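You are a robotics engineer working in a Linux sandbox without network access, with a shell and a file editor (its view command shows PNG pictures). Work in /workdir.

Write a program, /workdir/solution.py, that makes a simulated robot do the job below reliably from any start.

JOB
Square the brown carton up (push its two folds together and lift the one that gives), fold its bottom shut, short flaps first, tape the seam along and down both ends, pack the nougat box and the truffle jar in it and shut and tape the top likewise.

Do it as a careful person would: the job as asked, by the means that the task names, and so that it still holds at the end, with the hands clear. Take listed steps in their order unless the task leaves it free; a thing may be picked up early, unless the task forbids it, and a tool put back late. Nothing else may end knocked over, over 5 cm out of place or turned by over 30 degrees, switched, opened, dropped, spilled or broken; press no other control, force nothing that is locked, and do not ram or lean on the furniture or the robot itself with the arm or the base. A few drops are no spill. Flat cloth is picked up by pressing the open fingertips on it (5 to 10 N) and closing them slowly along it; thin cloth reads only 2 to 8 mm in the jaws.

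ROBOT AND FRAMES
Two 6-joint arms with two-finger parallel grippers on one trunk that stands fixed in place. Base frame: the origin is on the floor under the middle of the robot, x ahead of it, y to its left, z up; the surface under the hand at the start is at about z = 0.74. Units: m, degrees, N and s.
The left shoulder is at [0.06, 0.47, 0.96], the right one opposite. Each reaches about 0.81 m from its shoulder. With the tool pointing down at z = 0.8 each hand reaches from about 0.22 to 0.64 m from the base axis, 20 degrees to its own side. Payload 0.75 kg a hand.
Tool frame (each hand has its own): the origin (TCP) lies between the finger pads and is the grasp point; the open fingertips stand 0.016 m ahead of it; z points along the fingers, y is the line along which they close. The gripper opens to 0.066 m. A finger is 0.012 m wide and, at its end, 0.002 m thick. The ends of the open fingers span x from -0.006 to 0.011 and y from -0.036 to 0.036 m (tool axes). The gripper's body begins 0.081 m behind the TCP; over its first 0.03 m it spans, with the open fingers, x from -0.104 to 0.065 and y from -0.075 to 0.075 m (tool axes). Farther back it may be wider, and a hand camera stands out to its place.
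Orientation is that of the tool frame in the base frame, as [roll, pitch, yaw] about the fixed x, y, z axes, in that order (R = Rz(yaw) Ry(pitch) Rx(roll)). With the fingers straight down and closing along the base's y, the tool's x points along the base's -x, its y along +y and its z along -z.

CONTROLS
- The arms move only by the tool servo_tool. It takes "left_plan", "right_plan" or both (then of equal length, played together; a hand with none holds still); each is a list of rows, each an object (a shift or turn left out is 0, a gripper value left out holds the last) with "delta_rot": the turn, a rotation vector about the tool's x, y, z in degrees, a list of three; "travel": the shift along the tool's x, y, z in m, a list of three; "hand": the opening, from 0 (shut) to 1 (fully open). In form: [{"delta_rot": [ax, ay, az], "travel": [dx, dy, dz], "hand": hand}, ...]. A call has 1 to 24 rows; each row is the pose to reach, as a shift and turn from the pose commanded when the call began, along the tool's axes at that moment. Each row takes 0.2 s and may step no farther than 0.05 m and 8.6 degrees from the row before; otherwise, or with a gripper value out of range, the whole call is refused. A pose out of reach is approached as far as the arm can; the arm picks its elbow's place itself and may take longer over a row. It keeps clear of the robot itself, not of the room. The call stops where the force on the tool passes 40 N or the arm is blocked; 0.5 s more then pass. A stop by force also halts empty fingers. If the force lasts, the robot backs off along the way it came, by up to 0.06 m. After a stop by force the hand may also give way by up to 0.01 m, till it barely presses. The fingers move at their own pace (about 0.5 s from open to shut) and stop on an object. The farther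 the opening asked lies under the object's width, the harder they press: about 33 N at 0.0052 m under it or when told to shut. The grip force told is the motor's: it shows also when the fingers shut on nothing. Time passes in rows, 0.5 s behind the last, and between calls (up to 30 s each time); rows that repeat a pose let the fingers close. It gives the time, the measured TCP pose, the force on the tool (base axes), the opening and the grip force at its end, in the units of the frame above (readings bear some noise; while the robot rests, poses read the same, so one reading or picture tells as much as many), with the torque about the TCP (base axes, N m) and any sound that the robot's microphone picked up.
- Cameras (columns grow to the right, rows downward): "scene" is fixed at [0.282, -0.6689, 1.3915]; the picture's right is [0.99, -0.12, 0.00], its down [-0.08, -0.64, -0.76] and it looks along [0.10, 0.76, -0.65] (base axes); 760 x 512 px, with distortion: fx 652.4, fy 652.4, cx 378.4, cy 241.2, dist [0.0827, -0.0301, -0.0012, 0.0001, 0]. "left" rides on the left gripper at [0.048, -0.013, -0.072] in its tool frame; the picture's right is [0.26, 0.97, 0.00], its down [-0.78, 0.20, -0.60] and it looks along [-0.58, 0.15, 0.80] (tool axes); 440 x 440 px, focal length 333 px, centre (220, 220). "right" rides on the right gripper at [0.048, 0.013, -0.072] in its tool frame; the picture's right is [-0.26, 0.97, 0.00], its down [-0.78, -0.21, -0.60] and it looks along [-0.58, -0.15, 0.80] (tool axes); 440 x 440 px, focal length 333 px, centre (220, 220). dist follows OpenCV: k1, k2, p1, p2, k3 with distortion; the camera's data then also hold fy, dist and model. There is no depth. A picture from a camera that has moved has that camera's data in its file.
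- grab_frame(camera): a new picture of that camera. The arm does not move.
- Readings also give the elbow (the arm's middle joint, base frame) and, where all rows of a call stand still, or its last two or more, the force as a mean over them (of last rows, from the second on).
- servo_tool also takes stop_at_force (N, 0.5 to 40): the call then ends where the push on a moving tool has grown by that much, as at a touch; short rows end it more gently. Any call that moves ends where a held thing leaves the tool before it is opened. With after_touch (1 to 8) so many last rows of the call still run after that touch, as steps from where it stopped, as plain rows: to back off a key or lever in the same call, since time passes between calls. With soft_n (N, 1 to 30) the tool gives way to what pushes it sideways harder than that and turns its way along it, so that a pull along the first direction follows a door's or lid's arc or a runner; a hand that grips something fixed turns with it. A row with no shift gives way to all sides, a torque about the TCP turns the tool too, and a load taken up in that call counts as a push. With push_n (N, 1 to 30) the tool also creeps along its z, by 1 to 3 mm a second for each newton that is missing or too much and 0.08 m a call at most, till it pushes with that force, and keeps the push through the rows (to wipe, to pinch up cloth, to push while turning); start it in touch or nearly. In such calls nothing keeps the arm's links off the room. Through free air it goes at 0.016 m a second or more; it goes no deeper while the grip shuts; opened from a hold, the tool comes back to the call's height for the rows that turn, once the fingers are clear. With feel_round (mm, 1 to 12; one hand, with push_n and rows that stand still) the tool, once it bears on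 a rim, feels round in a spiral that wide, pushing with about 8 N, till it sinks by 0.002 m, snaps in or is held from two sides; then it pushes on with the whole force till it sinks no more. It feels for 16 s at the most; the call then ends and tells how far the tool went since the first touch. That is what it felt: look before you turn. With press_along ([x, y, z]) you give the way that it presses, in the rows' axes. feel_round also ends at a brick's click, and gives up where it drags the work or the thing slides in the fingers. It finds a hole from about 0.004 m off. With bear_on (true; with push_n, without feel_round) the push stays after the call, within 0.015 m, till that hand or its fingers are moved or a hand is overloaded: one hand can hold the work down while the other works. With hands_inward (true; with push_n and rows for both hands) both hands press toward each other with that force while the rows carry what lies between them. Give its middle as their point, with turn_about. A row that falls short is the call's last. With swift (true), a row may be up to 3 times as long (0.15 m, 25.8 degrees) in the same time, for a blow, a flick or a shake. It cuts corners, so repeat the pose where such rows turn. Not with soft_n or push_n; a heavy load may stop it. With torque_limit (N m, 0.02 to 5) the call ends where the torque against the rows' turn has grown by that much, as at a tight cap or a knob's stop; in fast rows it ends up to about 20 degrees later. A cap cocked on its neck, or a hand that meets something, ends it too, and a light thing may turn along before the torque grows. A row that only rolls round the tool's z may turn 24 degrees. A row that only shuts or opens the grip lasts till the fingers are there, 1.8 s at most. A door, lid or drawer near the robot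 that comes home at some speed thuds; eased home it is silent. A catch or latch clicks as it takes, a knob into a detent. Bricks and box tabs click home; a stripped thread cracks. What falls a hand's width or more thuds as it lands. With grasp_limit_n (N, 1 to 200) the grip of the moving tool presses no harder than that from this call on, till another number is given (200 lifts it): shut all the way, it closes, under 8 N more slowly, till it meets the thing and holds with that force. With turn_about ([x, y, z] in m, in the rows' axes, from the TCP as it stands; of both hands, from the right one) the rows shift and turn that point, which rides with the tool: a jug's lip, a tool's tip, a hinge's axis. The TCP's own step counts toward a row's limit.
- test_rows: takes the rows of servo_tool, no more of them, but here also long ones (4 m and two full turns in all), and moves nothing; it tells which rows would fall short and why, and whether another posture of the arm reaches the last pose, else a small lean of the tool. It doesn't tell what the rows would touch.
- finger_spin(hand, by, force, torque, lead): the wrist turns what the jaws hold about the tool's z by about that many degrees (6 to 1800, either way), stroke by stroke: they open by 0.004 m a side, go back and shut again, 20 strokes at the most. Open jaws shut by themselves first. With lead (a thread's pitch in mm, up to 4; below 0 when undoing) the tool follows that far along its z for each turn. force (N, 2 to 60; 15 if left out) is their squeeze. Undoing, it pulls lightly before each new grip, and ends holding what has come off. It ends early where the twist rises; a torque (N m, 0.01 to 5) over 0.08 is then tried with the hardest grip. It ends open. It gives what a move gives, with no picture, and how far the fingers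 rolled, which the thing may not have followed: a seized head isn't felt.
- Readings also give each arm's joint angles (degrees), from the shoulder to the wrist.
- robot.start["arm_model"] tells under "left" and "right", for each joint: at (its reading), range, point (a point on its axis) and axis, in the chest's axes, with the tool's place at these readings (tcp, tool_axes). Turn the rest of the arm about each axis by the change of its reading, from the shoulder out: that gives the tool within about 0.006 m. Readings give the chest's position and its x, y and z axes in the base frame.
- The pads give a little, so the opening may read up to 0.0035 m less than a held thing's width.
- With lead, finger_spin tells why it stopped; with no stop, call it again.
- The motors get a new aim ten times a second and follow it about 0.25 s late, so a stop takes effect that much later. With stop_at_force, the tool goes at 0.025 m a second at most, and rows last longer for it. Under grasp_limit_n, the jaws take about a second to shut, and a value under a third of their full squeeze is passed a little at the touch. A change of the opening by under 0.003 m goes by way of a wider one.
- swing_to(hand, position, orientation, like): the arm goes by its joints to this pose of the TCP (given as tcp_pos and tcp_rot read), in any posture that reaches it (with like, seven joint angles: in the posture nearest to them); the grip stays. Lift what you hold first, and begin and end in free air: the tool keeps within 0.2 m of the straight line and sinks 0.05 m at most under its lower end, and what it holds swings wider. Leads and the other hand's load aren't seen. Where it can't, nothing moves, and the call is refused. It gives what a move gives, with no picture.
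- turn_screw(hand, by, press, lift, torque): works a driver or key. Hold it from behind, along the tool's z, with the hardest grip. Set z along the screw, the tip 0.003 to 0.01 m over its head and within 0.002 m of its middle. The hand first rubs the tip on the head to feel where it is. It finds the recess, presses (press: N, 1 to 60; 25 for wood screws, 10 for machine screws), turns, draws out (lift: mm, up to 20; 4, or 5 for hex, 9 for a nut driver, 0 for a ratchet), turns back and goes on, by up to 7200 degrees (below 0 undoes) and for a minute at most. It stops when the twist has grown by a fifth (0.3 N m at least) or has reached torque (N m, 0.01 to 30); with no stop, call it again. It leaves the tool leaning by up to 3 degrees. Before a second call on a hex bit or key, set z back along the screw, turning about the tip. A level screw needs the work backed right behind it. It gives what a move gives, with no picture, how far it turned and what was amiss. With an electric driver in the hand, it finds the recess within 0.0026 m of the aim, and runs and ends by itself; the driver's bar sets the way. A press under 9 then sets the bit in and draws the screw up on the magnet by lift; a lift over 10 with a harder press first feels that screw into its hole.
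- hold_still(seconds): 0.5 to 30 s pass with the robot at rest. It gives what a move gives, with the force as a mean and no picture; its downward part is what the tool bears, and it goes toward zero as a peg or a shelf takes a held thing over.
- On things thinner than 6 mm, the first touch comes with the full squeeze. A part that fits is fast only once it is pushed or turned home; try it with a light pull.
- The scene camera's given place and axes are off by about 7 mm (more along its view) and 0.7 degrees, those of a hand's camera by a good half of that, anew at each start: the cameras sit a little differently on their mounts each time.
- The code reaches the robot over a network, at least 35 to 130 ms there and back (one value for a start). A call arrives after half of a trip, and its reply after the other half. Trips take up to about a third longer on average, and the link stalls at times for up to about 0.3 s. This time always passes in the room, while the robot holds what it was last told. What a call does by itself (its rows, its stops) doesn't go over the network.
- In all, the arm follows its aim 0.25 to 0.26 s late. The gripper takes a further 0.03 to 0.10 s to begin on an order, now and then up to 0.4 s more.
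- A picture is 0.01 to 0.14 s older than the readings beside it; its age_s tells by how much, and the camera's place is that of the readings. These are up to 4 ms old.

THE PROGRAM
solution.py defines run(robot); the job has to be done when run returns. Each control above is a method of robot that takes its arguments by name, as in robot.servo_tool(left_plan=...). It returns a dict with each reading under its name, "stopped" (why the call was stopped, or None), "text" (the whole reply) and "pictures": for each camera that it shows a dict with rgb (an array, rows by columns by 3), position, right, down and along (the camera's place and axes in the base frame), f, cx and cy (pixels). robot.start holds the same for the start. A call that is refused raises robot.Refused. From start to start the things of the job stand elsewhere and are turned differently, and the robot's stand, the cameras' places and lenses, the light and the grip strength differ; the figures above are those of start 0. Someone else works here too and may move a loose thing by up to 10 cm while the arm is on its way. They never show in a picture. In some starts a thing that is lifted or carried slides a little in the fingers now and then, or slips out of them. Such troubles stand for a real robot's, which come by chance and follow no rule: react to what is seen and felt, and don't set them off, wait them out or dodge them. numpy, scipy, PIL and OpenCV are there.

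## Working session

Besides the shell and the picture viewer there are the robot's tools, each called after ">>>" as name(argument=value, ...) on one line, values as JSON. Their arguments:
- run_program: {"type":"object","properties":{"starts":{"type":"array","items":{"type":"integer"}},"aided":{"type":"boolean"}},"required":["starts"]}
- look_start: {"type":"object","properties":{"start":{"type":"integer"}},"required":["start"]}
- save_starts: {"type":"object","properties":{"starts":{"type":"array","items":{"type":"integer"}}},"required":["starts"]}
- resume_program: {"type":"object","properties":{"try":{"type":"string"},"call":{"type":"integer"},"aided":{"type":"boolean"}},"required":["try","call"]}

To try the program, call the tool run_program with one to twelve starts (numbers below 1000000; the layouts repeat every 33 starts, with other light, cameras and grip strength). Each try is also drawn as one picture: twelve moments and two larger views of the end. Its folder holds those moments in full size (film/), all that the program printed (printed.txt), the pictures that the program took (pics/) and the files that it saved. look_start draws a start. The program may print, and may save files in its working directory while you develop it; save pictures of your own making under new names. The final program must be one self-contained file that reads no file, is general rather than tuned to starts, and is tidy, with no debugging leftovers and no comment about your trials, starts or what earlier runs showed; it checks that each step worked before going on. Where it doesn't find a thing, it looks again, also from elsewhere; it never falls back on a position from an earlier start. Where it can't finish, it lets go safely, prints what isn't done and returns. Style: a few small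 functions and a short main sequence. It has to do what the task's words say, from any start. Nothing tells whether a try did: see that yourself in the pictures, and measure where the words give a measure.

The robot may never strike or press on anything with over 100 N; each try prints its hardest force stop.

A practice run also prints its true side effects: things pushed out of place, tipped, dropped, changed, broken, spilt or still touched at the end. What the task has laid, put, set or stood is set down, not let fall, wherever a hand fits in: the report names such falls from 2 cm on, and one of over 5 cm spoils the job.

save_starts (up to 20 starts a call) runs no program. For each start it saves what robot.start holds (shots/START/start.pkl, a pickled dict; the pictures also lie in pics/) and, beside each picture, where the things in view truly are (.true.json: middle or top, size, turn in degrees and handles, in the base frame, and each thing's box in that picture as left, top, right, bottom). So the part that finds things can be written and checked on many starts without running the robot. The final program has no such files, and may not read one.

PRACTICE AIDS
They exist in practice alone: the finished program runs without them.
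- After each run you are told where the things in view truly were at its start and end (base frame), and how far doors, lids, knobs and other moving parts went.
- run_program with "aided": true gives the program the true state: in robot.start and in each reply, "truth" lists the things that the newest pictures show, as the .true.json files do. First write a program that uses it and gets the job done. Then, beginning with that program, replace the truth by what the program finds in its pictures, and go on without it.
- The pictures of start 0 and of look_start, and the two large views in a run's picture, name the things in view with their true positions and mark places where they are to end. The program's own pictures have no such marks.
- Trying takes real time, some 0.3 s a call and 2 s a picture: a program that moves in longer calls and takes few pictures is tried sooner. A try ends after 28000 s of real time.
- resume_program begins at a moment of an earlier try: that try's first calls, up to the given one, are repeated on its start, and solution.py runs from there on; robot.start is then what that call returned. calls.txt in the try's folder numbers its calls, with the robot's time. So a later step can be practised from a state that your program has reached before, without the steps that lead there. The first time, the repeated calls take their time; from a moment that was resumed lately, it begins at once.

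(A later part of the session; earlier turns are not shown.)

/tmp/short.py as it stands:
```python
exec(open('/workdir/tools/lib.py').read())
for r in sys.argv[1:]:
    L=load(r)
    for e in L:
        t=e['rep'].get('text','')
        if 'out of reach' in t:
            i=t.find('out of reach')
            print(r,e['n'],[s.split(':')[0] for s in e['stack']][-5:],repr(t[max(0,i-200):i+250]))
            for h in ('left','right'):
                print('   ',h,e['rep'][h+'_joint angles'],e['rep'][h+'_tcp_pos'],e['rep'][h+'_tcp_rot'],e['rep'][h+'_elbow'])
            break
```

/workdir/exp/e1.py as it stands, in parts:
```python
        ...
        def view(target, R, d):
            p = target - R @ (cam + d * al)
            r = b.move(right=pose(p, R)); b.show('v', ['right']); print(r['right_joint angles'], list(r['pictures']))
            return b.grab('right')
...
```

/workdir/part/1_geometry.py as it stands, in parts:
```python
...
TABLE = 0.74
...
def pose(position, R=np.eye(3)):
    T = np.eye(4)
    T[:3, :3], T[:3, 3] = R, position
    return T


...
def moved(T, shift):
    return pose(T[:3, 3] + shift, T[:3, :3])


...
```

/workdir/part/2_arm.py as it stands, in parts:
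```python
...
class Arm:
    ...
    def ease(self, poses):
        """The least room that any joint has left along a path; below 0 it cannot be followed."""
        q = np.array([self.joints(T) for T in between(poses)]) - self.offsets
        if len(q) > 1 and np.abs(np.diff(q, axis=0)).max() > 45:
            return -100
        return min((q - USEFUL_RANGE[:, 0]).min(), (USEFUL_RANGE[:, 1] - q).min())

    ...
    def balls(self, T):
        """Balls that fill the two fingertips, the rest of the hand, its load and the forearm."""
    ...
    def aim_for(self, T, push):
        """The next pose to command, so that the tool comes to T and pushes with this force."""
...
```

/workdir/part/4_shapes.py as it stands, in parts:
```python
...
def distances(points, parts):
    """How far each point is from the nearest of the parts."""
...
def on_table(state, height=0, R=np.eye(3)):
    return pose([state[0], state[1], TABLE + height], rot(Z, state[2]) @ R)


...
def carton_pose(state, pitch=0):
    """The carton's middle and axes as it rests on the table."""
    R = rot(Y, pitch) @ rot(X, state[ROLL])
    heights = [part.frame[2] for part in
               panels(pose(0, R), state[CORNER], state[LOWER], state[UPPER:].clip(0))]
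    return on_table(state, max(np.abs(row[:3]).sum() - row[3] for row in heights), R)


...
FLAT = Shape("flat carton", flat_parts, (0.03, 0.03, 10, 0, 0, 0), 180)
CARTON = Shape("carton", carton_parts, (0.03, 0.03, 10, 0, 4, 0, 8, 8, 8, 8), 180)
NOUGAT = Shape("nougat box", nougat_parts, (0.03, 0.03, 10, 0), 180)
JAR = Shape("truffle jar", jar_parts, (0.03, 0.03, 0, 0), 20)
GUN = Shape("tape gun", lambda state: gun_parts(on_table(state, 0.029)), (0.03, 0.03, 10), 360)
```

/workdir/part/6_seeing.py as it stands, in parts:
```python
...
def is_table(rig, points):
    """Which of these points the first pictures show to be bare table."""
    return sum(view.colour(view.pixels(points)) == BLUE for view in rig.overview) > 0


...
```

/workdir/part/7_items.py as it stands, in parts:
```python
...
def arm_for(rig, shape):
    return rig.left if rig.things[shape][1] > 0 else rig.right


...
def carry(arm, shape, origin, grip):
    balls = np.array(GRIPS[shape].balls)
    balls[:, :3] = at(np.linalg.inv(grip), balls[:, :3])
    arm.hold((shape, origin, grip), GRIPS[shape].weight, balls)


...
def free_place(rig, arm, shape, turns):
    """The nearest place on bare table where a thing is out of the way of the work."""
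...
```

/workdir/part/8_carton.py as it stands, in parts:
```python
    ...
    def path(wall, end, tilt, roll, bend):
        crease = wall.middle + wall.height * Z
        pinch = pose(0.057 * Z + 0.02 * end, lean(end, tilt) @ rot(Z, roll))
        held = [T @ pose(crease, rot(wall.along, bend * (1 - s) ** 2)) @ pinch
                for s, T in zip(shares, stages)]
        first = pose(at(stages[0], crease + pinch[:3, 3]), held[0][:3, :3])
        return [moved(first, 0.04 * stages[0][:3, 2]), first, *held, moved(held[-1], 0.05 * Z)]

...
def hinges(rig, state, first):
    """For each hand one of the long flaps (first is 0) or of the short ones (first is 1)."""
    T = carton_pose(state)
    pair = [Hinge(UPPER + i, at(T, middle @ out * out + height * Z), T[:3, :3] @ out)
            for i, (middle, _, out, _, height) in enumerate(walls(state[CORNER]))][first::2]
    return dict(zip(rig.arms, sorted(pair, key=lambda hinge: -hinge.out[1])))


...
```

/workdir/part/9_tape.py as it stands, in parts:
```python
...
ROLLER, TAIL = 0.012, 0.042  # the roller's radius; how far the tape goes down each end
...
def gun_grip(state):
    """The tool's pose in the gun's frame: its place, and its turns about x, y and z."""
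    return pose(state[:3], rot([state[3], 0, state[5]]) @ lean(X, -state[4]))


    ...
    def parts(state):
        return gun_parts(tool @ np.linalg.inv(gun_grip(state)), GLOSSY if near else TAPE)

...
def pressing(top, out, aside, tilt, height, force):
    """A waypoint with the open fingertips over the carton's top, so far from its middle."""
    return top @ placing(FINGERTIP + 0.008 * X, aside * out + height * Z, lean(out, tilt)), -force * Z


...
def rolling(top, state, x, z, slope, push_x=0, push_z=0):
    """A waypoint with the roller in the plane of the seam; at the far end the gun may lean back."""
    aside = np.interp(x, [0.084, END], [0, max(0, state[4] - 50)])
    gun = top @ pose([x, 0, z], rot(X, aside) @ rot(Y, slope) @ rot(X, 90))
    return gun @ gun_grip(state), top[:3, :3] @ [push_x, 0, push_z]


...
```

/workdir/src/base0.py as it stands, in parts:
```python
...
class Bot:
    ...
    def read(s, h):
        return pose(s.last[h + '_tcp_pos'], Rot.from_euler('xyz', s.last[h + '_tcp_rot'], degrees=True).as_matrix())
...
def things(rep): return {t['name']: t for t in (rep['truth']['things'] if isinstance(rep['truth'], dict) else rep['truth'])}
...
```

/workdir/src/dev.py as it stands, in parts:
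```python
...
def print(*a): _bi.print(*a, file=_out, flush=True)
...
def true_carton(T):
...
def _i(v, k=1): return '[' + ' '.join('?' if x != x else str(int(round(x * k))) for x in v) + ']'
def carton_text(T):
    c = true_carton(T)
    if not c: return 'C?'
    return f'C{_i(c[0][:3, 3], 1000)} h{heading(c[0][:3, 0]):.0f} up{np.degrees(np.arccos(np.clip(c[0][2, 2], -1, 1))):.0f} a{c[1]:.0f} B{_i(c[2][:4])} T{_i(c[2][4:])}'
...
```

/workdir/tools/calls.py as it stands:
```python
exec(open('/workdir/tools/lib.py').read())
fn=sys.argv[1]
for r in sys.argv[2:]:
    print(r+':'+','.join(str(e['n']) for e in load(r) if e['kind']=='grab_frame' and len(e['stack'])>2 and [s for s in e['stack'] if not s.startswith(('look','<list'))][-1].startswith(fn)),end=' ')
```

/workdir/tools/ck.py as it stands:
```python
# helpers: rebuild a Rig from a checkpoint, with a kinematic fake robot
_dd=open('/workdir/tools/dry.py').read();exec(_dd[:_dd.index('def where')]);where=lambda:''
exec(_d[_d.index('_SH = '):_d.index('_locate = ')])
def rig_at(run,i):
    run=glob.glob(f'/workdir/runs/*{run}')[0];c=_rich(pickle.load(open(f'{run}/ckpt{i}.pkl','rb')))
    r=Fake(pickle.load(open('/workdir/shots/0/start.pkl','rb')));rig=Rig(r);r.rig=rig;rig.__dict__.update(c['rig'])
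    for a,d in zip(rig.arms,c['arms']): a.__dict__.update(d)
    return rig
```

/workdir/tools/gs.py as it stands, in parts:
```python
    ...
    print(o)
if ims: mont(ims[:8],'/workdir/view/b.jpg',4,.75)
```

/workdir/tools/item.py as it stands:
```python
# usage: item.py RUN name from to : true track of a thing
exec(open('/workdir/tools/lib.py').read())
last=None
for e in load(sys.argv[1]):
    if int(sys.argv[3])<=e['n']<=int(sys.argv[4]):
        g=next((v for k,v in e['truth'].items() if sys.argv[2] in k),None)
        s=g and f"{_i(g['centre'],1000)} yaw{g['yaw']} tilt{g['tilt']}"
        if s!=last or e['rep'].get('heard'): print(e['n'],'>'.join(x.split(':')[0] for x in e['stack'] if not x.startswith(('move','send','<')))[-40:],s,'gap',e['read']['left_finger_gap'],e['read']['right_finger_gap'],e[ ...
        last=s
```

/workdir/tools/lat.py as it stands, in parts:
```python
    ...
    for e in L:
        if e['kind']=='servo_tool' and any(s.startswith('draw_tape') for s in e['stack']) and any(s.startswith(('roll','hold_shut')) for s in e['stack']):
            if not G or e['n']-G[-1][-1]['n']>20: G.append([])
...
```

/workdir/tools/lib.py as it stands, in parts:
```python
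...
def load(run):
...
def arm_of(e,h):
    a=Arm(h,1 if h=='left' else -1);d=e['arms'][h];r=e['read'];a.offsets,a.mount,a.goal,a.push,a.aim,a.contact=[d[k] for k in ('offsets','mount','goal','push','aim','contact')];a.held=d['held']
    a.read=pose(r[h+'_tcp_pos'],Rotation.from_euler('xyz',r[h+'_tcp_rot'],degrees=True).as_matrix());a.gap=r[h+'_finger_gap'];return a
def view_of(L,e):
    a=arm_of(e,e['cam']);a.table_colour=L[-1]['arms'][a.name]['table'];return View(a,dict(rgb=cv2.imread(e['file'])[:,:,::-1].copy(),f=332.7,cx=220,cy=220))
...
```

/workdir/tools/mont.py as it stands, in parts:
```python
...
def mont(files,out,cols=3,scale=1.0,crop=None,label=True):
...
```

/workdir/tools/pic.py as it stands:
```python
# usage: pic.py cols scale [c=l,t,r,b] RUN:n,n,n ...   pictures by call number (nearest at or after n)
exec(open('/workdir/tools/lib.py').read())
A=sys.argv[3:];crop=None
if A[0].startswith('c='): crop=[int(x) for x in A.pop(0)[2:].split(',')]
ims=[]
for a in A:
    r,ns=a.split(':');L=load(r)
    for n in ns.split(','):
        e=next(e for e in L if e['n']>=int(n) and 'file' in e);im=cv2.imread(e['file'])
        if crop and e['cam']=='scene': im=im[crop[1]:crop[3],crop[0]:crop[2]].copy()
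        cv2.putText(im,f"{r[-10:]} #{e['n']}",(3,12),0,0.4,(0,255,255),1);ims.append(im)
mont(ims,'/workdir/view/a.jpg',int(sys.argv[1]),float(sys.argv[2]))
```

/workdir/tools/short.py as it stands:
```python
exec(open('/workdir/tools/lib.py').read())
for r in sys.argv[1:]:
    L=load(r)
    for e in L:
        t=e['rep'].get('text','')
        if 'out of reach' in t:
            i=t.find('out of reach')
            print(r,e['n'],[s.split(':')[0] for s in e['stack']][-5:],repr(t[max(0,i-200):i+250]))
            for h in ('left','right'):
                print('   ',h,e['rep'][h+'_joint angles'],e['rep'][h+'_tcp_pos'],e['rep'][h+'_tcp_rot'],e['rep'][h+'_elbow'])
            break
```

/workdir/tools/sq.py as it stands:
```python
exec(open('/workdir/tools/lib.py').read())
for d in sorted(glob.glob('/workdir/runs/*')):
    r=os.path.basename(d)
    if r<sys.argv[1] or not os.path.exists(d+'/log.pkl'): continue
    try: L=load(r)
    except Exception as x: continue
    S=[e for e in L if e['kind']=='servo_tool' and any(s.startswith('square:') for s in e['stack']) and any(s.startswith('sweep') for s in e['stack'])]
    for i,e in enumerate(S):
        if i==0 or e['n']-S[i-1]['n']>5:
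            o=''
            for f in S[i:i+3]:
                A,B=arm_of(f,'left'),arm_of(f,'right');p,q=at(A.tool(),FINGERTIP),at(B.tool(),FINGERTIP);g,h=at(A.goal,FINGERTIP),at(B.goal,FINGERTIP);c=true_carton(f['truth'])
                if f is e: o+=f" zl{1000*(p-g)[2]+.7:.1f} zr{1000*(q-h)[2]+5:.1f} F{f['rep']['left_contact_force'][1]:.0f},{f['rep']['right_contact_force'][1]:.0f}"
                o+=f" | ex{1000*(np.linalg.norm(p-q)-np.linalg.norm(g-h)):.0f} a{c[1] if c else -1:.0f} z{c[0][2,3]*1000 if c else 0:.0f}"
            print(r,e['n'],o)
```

```bash
cd /workdir && sed -i "s/g=next((v for k,v in e\['truth'\].items() if sys.argv\[2\] in k),None)/g=next((v for k,v in e['truth'].items() if sys.argv[2] in k and 'yaw' in v),None)/" tools/item.py && python3 tools/item.py 067_start16 "red tape gun" 134 346; grep -h "^site" runs/0{59,62,67}*/out.txt | cut -c1-34 | sort | uniq -c | awk '{printf "%s %s %s %s %.3f; ", $1,$3,$4,$5,$NF}'; echo; python3 tools/short.py 067_start16 | cut -c1-330; python3 tools/pic.py 4 0.9 $(python3 tools/calls.py check_tape 067_start27 | cut -d, -f1-4)
```

```text
134 wait [488 -263 769] yaw-21.0 tilt0 gap 0.0659 0.0657 
189 works>line_up [479 -282 769] yaw4.0 tilt0 gap 0.0 0.0 
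190 works>line_up [479 -286 769] yaw8.0 tilt0 gap 0.0 0.0 
210 works>square>flank [477 -286 772] yaw7.0 tilt4 gap 0.0 0.0 
211 works>square [479 -286 769] yaw7.0 tilt0 gap 0.0 0.0 
312 works>fold_long_flaps>come_to>travel None gap 0.0659 0.0659 
313 works>fold_long_flaps>come_to>travel [479 -286 769] yaw7.0 tilt0 gap 0.0659 0.0659 
2 [ 0.36 -0.02] 0.545; 1 [ 0.36 -0.02] 0.550; 2 [ 0.36 -0.02] 0.570; 1 [ 0.36 -0.02] 0.575; 1 [ 0.36 -0.02] 0.580; 1 [ 0.36 -0.02] 0.615; 2 [ 0.36 -0.02] 0.620; 1 [ 0.36 -0.02] 0.635; 2 [ 0.36 -0.02] 0.650; 1 [ 0.36 -0.02] 0.655; 1 [ 0.36 -0.02] 0.660; 2 [ 0.36 -0.02] 0.670; 1 [ 0.36 -0.02] 0.675; 1 [ 0.36 -0.02] 0.690; 1 [ 0.36 -0.02] 0.695; 1 [ 0.36 -0.02] 0.700; 1 [ 0.36 -0.02] 0.710; 3 [ 0.36 -0.02] 0.730; 2 [ 0.36 -0.02] 0.735; 1 [ 0.395 -0.02 0.700; 1 [ 0.4 -0.02] 0.650; 1 [ 0.4 -0.02] 0.670; 
067_start16 639 ['tape', 'draw_tape', 'hold_shut', 'move', 'send'] "\nleft_wrist_torque: [-0.04, -0.32, -0.19]\nleft_finger_gap: 0.0346\nleft_gripper_force: 0.0\nleft_joint angles: [81.0, 31.4, 0.0, 103.2, -88.8, 41.3, 119.1]\nleft_elbow: [0.092, 0.2649, 1.1849]\nleft hand out of reach, approached as far as the arm can: row 2 (r
    left [81.0, 31.4, 0.0, 103.2, -88.8, 41.3, 119.1] [0.2723, -0.0289, 0.8675] [175.0, 57.4, 144.4] [0.092, 0.2649, 1.1849]
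    right [25.6, 5.0, 0.0, 91.4, 31.8, 51.3, -52.5] [0.4692, -0.1828, 1.0745] [-177.6, 43.2, -114.0] [0.1369, -0.433, 1.2541]
```

```bash
cd /workdir && for s in 0.36 0.375 0.39; do OMP_NUM_THREADS=1 SITE="($s,-0.02)" LIM=10 python3 tools/dry.py 16; done
```

```text
16 [ 0.36 -0.02] t=1003 stand_up>lead>travel r PLATE 2 mm; fold_long_flaps r 3 q5; fold_long_flaps>check_flaps r 7 q4; tape>take_gun>close_on r 9 q4; tape>take_gun>lift r 9 q4; tape>lay_gun_down r 9 q4; tape>lay_gun_down>let_go r 10 q4; spread_flaps r 4 q4; fold_long_flaps>come_to r 3 q5; tape>draw_tape>roll r PLATE -18 mm
16 [ 0.375 -0.02 ] t=1014 stand_up>lead>travel r PLATE 2 mm; fold_long_flaps r 5 q5; fold_long_flaps>check_flaps r 6 q4; tape>take_gun>close_on r 9 q4; tape>take_gun>lift r 9 q4; tape>lay_gun_down r 9 q4; tape>lay_gun_down>let_go r 10 q4; spread_flaps r 5 q4; fold_long_flaps>come_to r 5 q5; tape>draw_tape>roll r PLATE -3 mm
16 [ 0.39 -0.02] t=1012 stand_up>lead>travel r PLATE 2 mm; fold_long_flaps>come_to r 7 q5; fold_long_flaps r 6 q4; fold_long_flaps>check_flaps r 5 q4; tape>take_gun>close_on r 9 q4; tape>take_gun>lift r 9 q4; tape>lay_gun_down r 9 q4; tape>lay_gun_down>let_go r 10 q4; spread_flaps r 7 q4
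```

View /workdir/view/a.jpg

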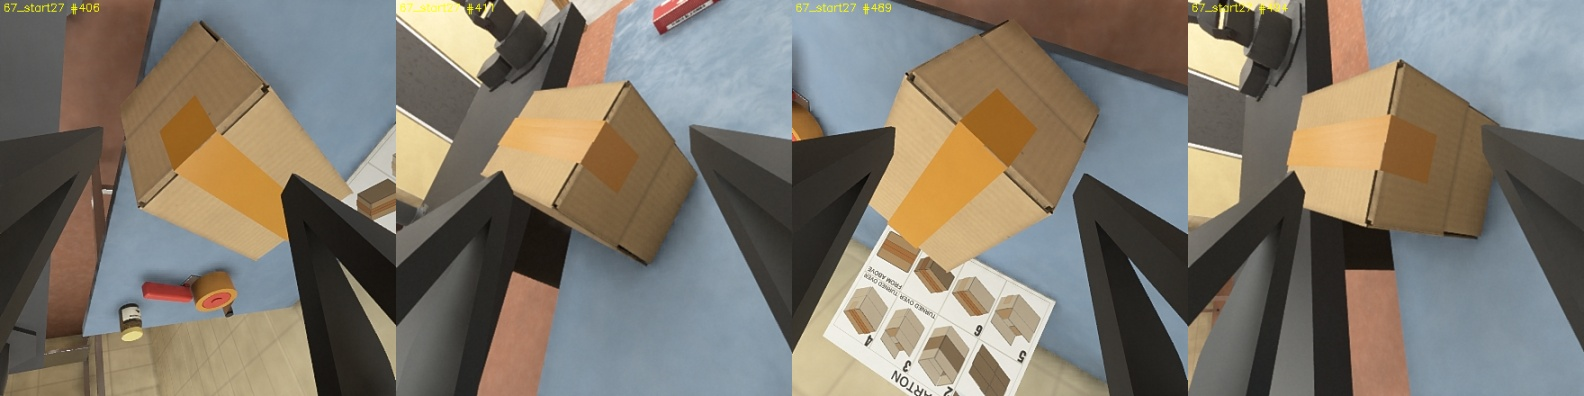

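```bash
cd /workdir && cat > tools/tab.py <<'E'
# usage: tab.py RUN... : map of bare table, first places and parking places
exec(open('/workdir/tools/ck.py').read())
ims=[]
for run in sys.argv[1:]:
    rig=rig_at(run,1);g=np.mgrid[0:180,0:340].reshape(2,-1).T;P=np.c_[1.0-g[:,0]*.005,.85-g[:,1]*.005,np.full(len(g),TABLE)]
    im=np.zeros((len(g),3),np.uint8);im[is_table(rig,P)]=(200,130,70)
    def mark(c):
        for h in (.005,.029): im[distances(P+h*Z,rig.parts())<.002]=c
    mark((90,90,90));txt=''
    for sh in (GUN,JAR,NOUGAT):
        rig.things[sh]=PLACE(rig,sh) if 'PLACE' in globals() else free_place(rig,arm_for(rig,sh),sh,[-20] if sh==GUN else [0]);txt+=_i(rig.things[sh][:2],1000)+_i(rig.things[sh][2:3])
    rig.things.pop(FLAT);mark((0,0,255));im=im.reshape(180,340,3).copy()
    x,y=rig.site;cv2.rectangle(im,(int((.85-y-.36)/.005),int((1-x-.2)/.005)),(int((.85-y+.36)/.005),int((1-x+.2)/.005)),(0,255,0))
    cv2.putText(im,run,(3,12),0,.4,(0,255,255));ims.append(im)
    if os.environ.get('V'): print(run,txt)
mont(ims,'/workdir/view/b.jpg',5,.95)
E
ls -d runs/0{59,62,67}* | sed 's/runs.//' | tr '\n' ' '; time OMP_NUM_THREADS=1 python3 tools/tab.py $(ls -d runs/0{59,62,67}* | sed 's/runs.//')
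```

```text
059_start0 059_start19 059_start2 059_start24 059_start3 059_start5 062_start0 062_start13 062_start26 062_start3 062_start34 062_start37 062_start39 062_start40 062_start41 062_start42 062_start43 062_start44 067_start12 067_start14 067_start15 067_start16 067_start17 067_start18 067_start20 067_start21 067_start22 067_start23 067_start25 067_start27 
real	1m15.174s
user	1m12.365s
sys	0m0.552s
```

View /workdir/view/b.jpg

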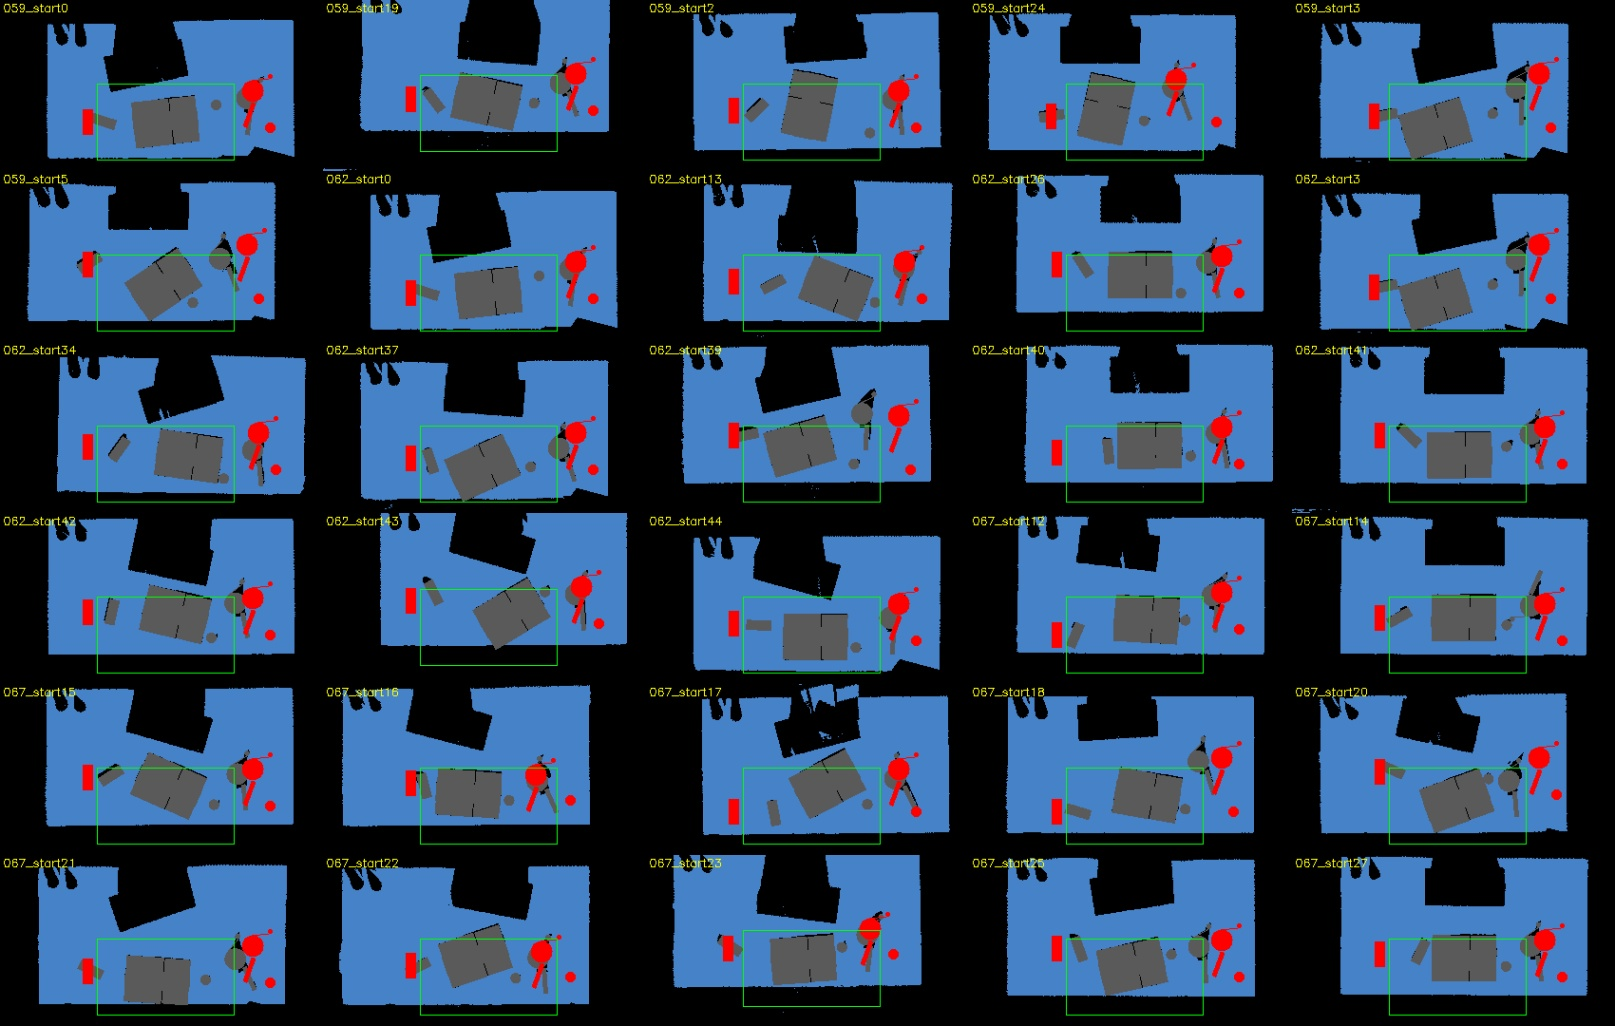

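```bash
cd /workdir && cat > tools/warm.py <<'E'
exec(open('/workdir/tools/ck.py').read())
def wm(view,points,across):
    rgb = cv2.blur(view.rgb, (5, 5)) + 4
    pixels = view.pixels(points + np.outer([-0.01, 0.01, -0.045, 0.045], across)[:, None])
    return cv2.remap(np.log(rgb[..., 0] / rgb[..., 2]), np.float32(pixels), None, cv2.INTER_LINEAR)
class R: arms=('left','right')
for run in sys.argv[1:]:
    L=load(run);o=run
    for e in L:
        if e['kind']=='grab_frame' and len(e['stack'])>2 and [s for s in e['stack'] if not s.startswith(('look','<list'))][-1].startswith('check_tape'):
            st=e['things']['carton'];ends=hinges(R,st,1);ac=on_table(st)[:3,1];v=view_of(L,e)
            seam=np.linspace(*[h.middle+.005*Z for h in ends.values()],14)[1:-1];w=wm(v,seam,ac);d=w[:2].min(0)-w[2:].max(0)
            w2=wm(v,ends[e['cam']].middle-np.outer([.008,.016,.024],Z),ac);d2=w2[:2].min(0)-w2[2:].max(0)
            if os.environ.get('V'): print(e['n'],_i(st[:2],1000),_i(st[2:]),carton_text(e['truth']));print((w*100).round().astype(int))
            o+=f" | {np.median(d)*100:.0f} {d2.min()*100:.0f}"
    print(o)
E
V=1 OMP_NUM_THREADS=1 python3 tools/warm.py 067_start27 | head -10; OMP_NUM_THREADS=1 python3 tools/warm.py $(ls -d runs/0{62,67}* | sed 's/runs.//')
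```

```text
406 [368 -23] [-28 0 90 0 84 90 84 90] C[366 -21 861] h-27 up0 a89 B[90 90 90 90] T[1 0 1 0]
[[101 109 114 117 119 118 119 117 117 116 106  37]
 [105 112 116 118 120 120 120 109  26  23  21  21]
 [ 48  47  47  47  47  46  46  46  46  46  45  45]
 [ 47  48  47  48  47  48  46  38  16   2   3   3]]
411 [368 -23] [-28 0 90 0 84 90 84 90] C[367 -21 861] h-27 up0 a89 B[90 90 90 90] T[1 0 1 ?]
[[76 77 76 74 71 66 61 57 54 53 54 57]
 [75 75 75 73 71 69 68 66 63 62 63 64]
 [44 46 45 46 46 46 46 46 46 46 45 45]
 [44 48 48 48 48 48 47 47 47 47 47 47]]
062_start0 | 65 54 | 52 39 | 70 52 | 46 35
062_start13 | 73 72 | 19 21 | 70 -3 | 70 68 | 14 33
062_start26 | 66 91 | 74 35 | 70 96 | 73 47
062_start3 | 42 45 | 55 33 | 69 43 | 46 -2 | 71 50 | 57 31
062_start34 | 72 63 | 56 26 | 70 47 | 53 37
062_start37 | 75 51 | 25 29 | 71 53 | 14 37
062_start39 | 71 82 | 42 37 | 71 93 | 25 48
062_start40 | 71 86 | 49 36 | 66 96 | 53 41
062_start41 | 72 76 | 11 32 | 70 86 | -6 34
062_start42 | 72 87 | 58 39 | 72 96 | 57 60
062_start43 | 70 82 | 19 33 | 70 81 | 10 44
062_start44 | 68 69 | 49 27 | 69 56 | 41 34
067_start12 | 68 96 | 52 27 | 71 99 | 48 39
067_start14 | 57 95 | 44 32 | 69 96 | 44 41
067_start15 | 70 88 | 54 36 | 66 91 | 47 53
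067_start16 | 69 93 | 54 30
067_start17 | 71 75 | 60 41 | 69 59 | 68 56
067_start18 | 76 83 | 25 34 | 73 67 | 33 45
067_start20 | 72 71 | 15 24 | 67 84 | 5 40
067_start21 | 69 97 | 54 28 | 72 61 | 51 37
067_start22 | 72 64 | 57 39 | 70 68 | 56 51
067_start23 | 71 83 | 61 29 | 71 92 | 62 37
067_start25
067_start27 | 62 91 | 16 38 | 69 86 | 14 40 | 15 87 | 14 46
```

```bash
cd /workdir && OMP_NUM_THREADS=1 python3 - <<'E'
import sys
exec(open('/workdir/tools/ck.py').read())
rig=rig_at('067_start16',17)
o=[]
for d in sorted(glob.glob('runs/06[27]*')):
    run=d[5:];L=load(run);es=[e for e in L if any(s.startswith('hold_shut') for s in e['stack']) and e['kind']=='servo_tool']
    if not es: continue
    e=es[-1];A=arm_of(e,'left');B=A.balls(A.aim);c=distances(B[:,:3],rig.furniture[1:2])-B[:,3]
    o.append(f"{run[9:]}: x{e['things']['carton'][0]*1000:.0f} h{e['things']['carton'][2]:.0f} c{c.min()*1000:.0f}b{c.argmin()}")
print('; '.join(o))
e=[e for e in load('067_start16') if e['n']==639][0];t=e['rep']['text'];i=t.index('out of reach');print(t[i:i+400])
A=arm_of(e,'left');print(A.aim.round(3), A.balls(A.aim)[4:10].round(3))
# clearance between the hands
for x in (.34,.36,.38):
  st=rig.things[CARTON].copy();st[0]=x;st[2]=-25;top=carton_pose(st)@pose(.052*Z)
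  for tilt in (55,50,45,40):
    T,p=pressing(top,-X,.05,tilt,0,20);l=rig.left;aim=l.aim_for(T,p);B=l.balls(aim);c=(distances(B[:,:3],rig.furniture[1:2])-B[:,3]).min();s=''
    for droop in (36,46,56):
        state=np.array([-.193,.034,0,0,droop,0]);carry(rig.right,GUN,None,moved(gun_grip(state),.029*Z))
        G=rig.right.balls(rolling(top,state,.03,ROLLER,70)[0]);O=l.balls(T);dd=np.linalg.norm(G[:,None,:3]-O[:,:3],axis=2)-O[:,3]-G[:,3:];s+=f' {dd.min()*1000:.0f}{np.unravel_index(dd.argmin(),dd.shape)}'.replace('np.int64','')
    print(x,tilt,'plate',round(c*1000),'ease',round(l.ease([T])),'hands',s)
E
```

```text
0: x356 h-24 c-7b6; 13: x358 h-22 c-4b6; 26: x353 h-24 c-8b6; 3: x353 h-22 c-6b6; 34: x358 h-24 c1b6; 37: x356 h-23 c-7b6; 39: x357 h-23 c-6b6; 40: x351 h-23 c-7b6; 41: x350 h-22 c-7b6; 42: x356 h-23 c-5b6; 43: x393 h-23 c17b6; 44: x355 h-23 c-6b6; 12: x354 h-23 c-4b6; 14: x357 h-23 c-4b6; 15: x353 h-23 c-9b6; 16: x352 h-22 c-6b6; 17: x357 h-23 c-9b6; 18: x353 h-23 c-5b6; 20: x351 h-22 c-7b6; 21: x355 h-23 c-7b6; 22: x357 h-24 c-8b6; 23: x395 h-22 c22b6; 27: x356 h-25 c-5b6
out of reach, approached as far as the arm can: row 2 (row 2: the arm would meet the robot's body; short by 0.006 m and 1.0 degrees)
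right_tcp_pos: [0.4692, -0.1828, 1.0745]
right_tcp_rot: [-177.6, 43.2, -114.0]
right_contact_force: [-3.0, -0.7, -4.9]
right_wrist_torque: [-0.03, 0.09, -0.01]
right_finger_gap: 0.0217
right_gripper_force: 25.2
right_joint angles: [25.6, 5.0, 0.0, 91.4, 31.8, 51.3, -
[[-0.486  0.501  0.716  0.269]
 [ 0.34   0.863 -0.374 -0.016]
 [-0.805  0.062 -0.59   0.838]
 [ 0.     0.     0.     1.   ]] [[ 0.173 -0.028  0.89   0.025]
 [ 0.228  0.067  0.897  0.025]
 [ 0.18   0.035  0.851  0.022]
 [ 0.227 -0.     0.963  0.033]
 [ 0.176  0.033  0.914  0.045]
 [ 0.126  0.059  0.956  0.045]]
0.34 55 plate -6 ease 33 hands  39((3), (7)) 41((3), (7)) 42((3), (7))
0.34 50 plate 12 ease 31 hands  29((3), (7)) 31((3), (7)) 32((1), (7))
0.34 45 plate 22 ease 29 hands  20((1), (7)) 20((1), (7)) 19((1), (7))
0.34 40 plate 30 ease 29 hands  9((1), (7)) 9((1), (7)) 8((1), (7))
0.36 55 plate -7 ease 32 hands  39((3), (7)) 41((3), (7)) 42((3), (7))
0.36 50 plate 12 ease 29 hands  29((3), (7)) 31((3), (7)) 32((1), (7))
0.36 45 plate 22 ease 28 hands  20((1), (7)) 20((1), (7)) 19((1), (7))
0.36 40 plate 30 ease 28 hands  9((1), (7)) 9((1), (7)) 8((1), (7))
0.38 55 plate -1 ease 30 hands  39((3), (7)) 41((3), (7)) 42((3), (7))
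0.38 50 plate 18 ease 27 hands  29((3), (7)) 31((3), (7)) 32((1), (7))
0.38 45 plate 28 ease 26 hands  20((1), (7)) 20((1), (7)) 19((1), (7))
0.38 40 plate 35 ease 27 hands  9((1), (7)) 9((1), (7)) 8((1), (7))
```

```bash
cd /workdir && cat tools/ed.py; cat > tools/shear.py <<'E'
exec(open('/workdir/tools/lib.py').read())
o=[]
for d in sorted(glob.glob(f'/workdir/runs/{sys.argv[1]}*')):
    run=os.path.basename(d);L=load(run);es=[e for e in L if len(e['stack'])>2 and e['stack'][1].startswith('fold_short') and e['stack'][2].startswith('sweep') and e['kind']=='servo_tool'][:5]
    cs=[true_carton(e['truth']) for e in es]
    if cs and all(cs): o.append((cs[0][1],f"{run[9:]}:{es[0]['things']['carton'][4]:.0f}{_i([c[1] for c in cs])}"))
print(' '.join(s for _,s in sorted(o)))
E
python3 tools/shear.py '06[27]'; python3 tools/sq.py 067 | cut -c1-200
```

```text
import glob
def sub(old,new,count=1):
    hits=[f for f in sorted(glob.glob('/workdir/part/*.py')+['/workdir/src/dev.py']) if old in open(f).read()]
    assert len(hits)==1,(old,hits)
    s=open(hits[0]).read();assert s.count(old)==count,(old,s.count(old));open(hits[0],'w').write(s.replace(old,new))
def put(text):
    """replace the top-level function or method that text begins with"""
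    import re
    text=text.strip('\n');head=text.split('(')[0]+'(';ind=len(head)-len(head.lstrip())
    hits=[f for f in sorted(glob.glob('/workdir/part/*.py')) if '\n'+head in open(f).read()];assert len(hits)==1,(head,hits)
    s=open(hits[0]).read();a=s.index('\n'+head)+1;m=re.compile(r'\n+(?= {0,%d}\S)|\n+\Z'%ind).search(s,a)
    open(hits[0],'w').write(s[:a]+text+s[m.start():])
def cut(name):
    import re
    head='def '+name+'('
    hits=[f for f in sorted(glob.glob('/workdir/part/*.py')) if '\n'+head in open(f).read()];assert len(hits)==1,(head,hits)
    s=open(hits[0]).read();a=s.index('\n'+head)+1;m=re.compile(r'\n+(?=\S)|\n+\Z').search(s,a)
    open(hits[0],'w').write((s[:a]+s[m.end():]).rstrip('\n')+'\n')
25:78[77 61 39 30 28] 21:85[85 84 84 87 87] 18:85[86 85 85 87 87] 39:86[86 86 86 87 87] 23:86[86 86 86 87 87] 15:86[87 86 86 87 87] 17:87[87 86 86 87 87] 13:87[87 87 86 87 87] 14:87[87 87 87 87 87] 43:87[87 87 86 87 87] 0:87[87 87 87 87 87] 16:87[87 87 86 87 87] 20:87[87 87 87 87 87] 41:87[87 87 87 87 87] 12:87[87 87 87 87 87] 42:87[87 87 86 87 87] 26:87[87 87 87 87 87] 27:87[87 87 87 87 87] 3:87[87 87 87 87 87] 40:87[87 87 87 87 87] 22:88[88 87 87 87 87] 34:88[88 88 88 87 87] 37:88[88 88 88 88 87] 44:89[89 89 89 89 89]
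067_start12 217  zl2.3 zr7.0 F14,-16 | ex-2 a3 z748 | ex-3 a23 z772 | ex-1 a39 z791
067_start14 241  zl2.1 zr7.9 F15,-15 | ex-1 a3 z747 | ex3 a7 z771 | ex8 a28 z790
067_start15 216  zl3.1 zr6.8 F14,-15 | ex-2 a2 z747 | ex0 a15 z771 | ex-1 a39 z790
067_start16 212  zl3.5 zr7.2 F16,-15 | ex-3 a3 z748 | ex-1 a14 z771 | ex-1 a37 z790
067_start17 212  zl1.8 zr6.8 F14,-15 | ex-2 a2 z747 | ex1 a13 z770 | ex-1 a38 z790
067_start18 215  zl2.6 zr6.4 F16,-16 | ex-2 a3 z747 | ex-0 a14 z771 | ex-1 a38 z791
067_start20 214  zl2.6 zr6.3 F17,-14 | ex-2 a2 z747 | ex-4 a23 z772 | ex-1 a38 z791
067_start21 230  zl1.8 zr6.4 F14,-13 | ex-3 a3 z747 | ex0 a11 z770 | ex12 a18 z790
067_start21 257  zl2.0 zr7.8 F14,-15 | ex-3 a4 z748 | ex-5 a24 z773 | ex-2 a38 z791
067_start22 237  zl2.2 zr6.4 F14,-14 | ex-3 a3 z747 | ex-5 a23 z772 | ex-1 a39 z791
067_start23 213  zl2.2 zr6.3 F16,-15 | ex-2 a3 z747 | ex1 a13 z771 | ex0 a38 z791
067_start25 218  zl2.5 zr6.0 F14,-14 | ex-1 a2 z746 | ex-3 a23 z771 | ex-0 a39 z790
067_start27 213  zl1.5 zr6.5 F15,-13 | ex-2 a3 z747 | ex0 a14 z770 | ex-2 a39 z791
```

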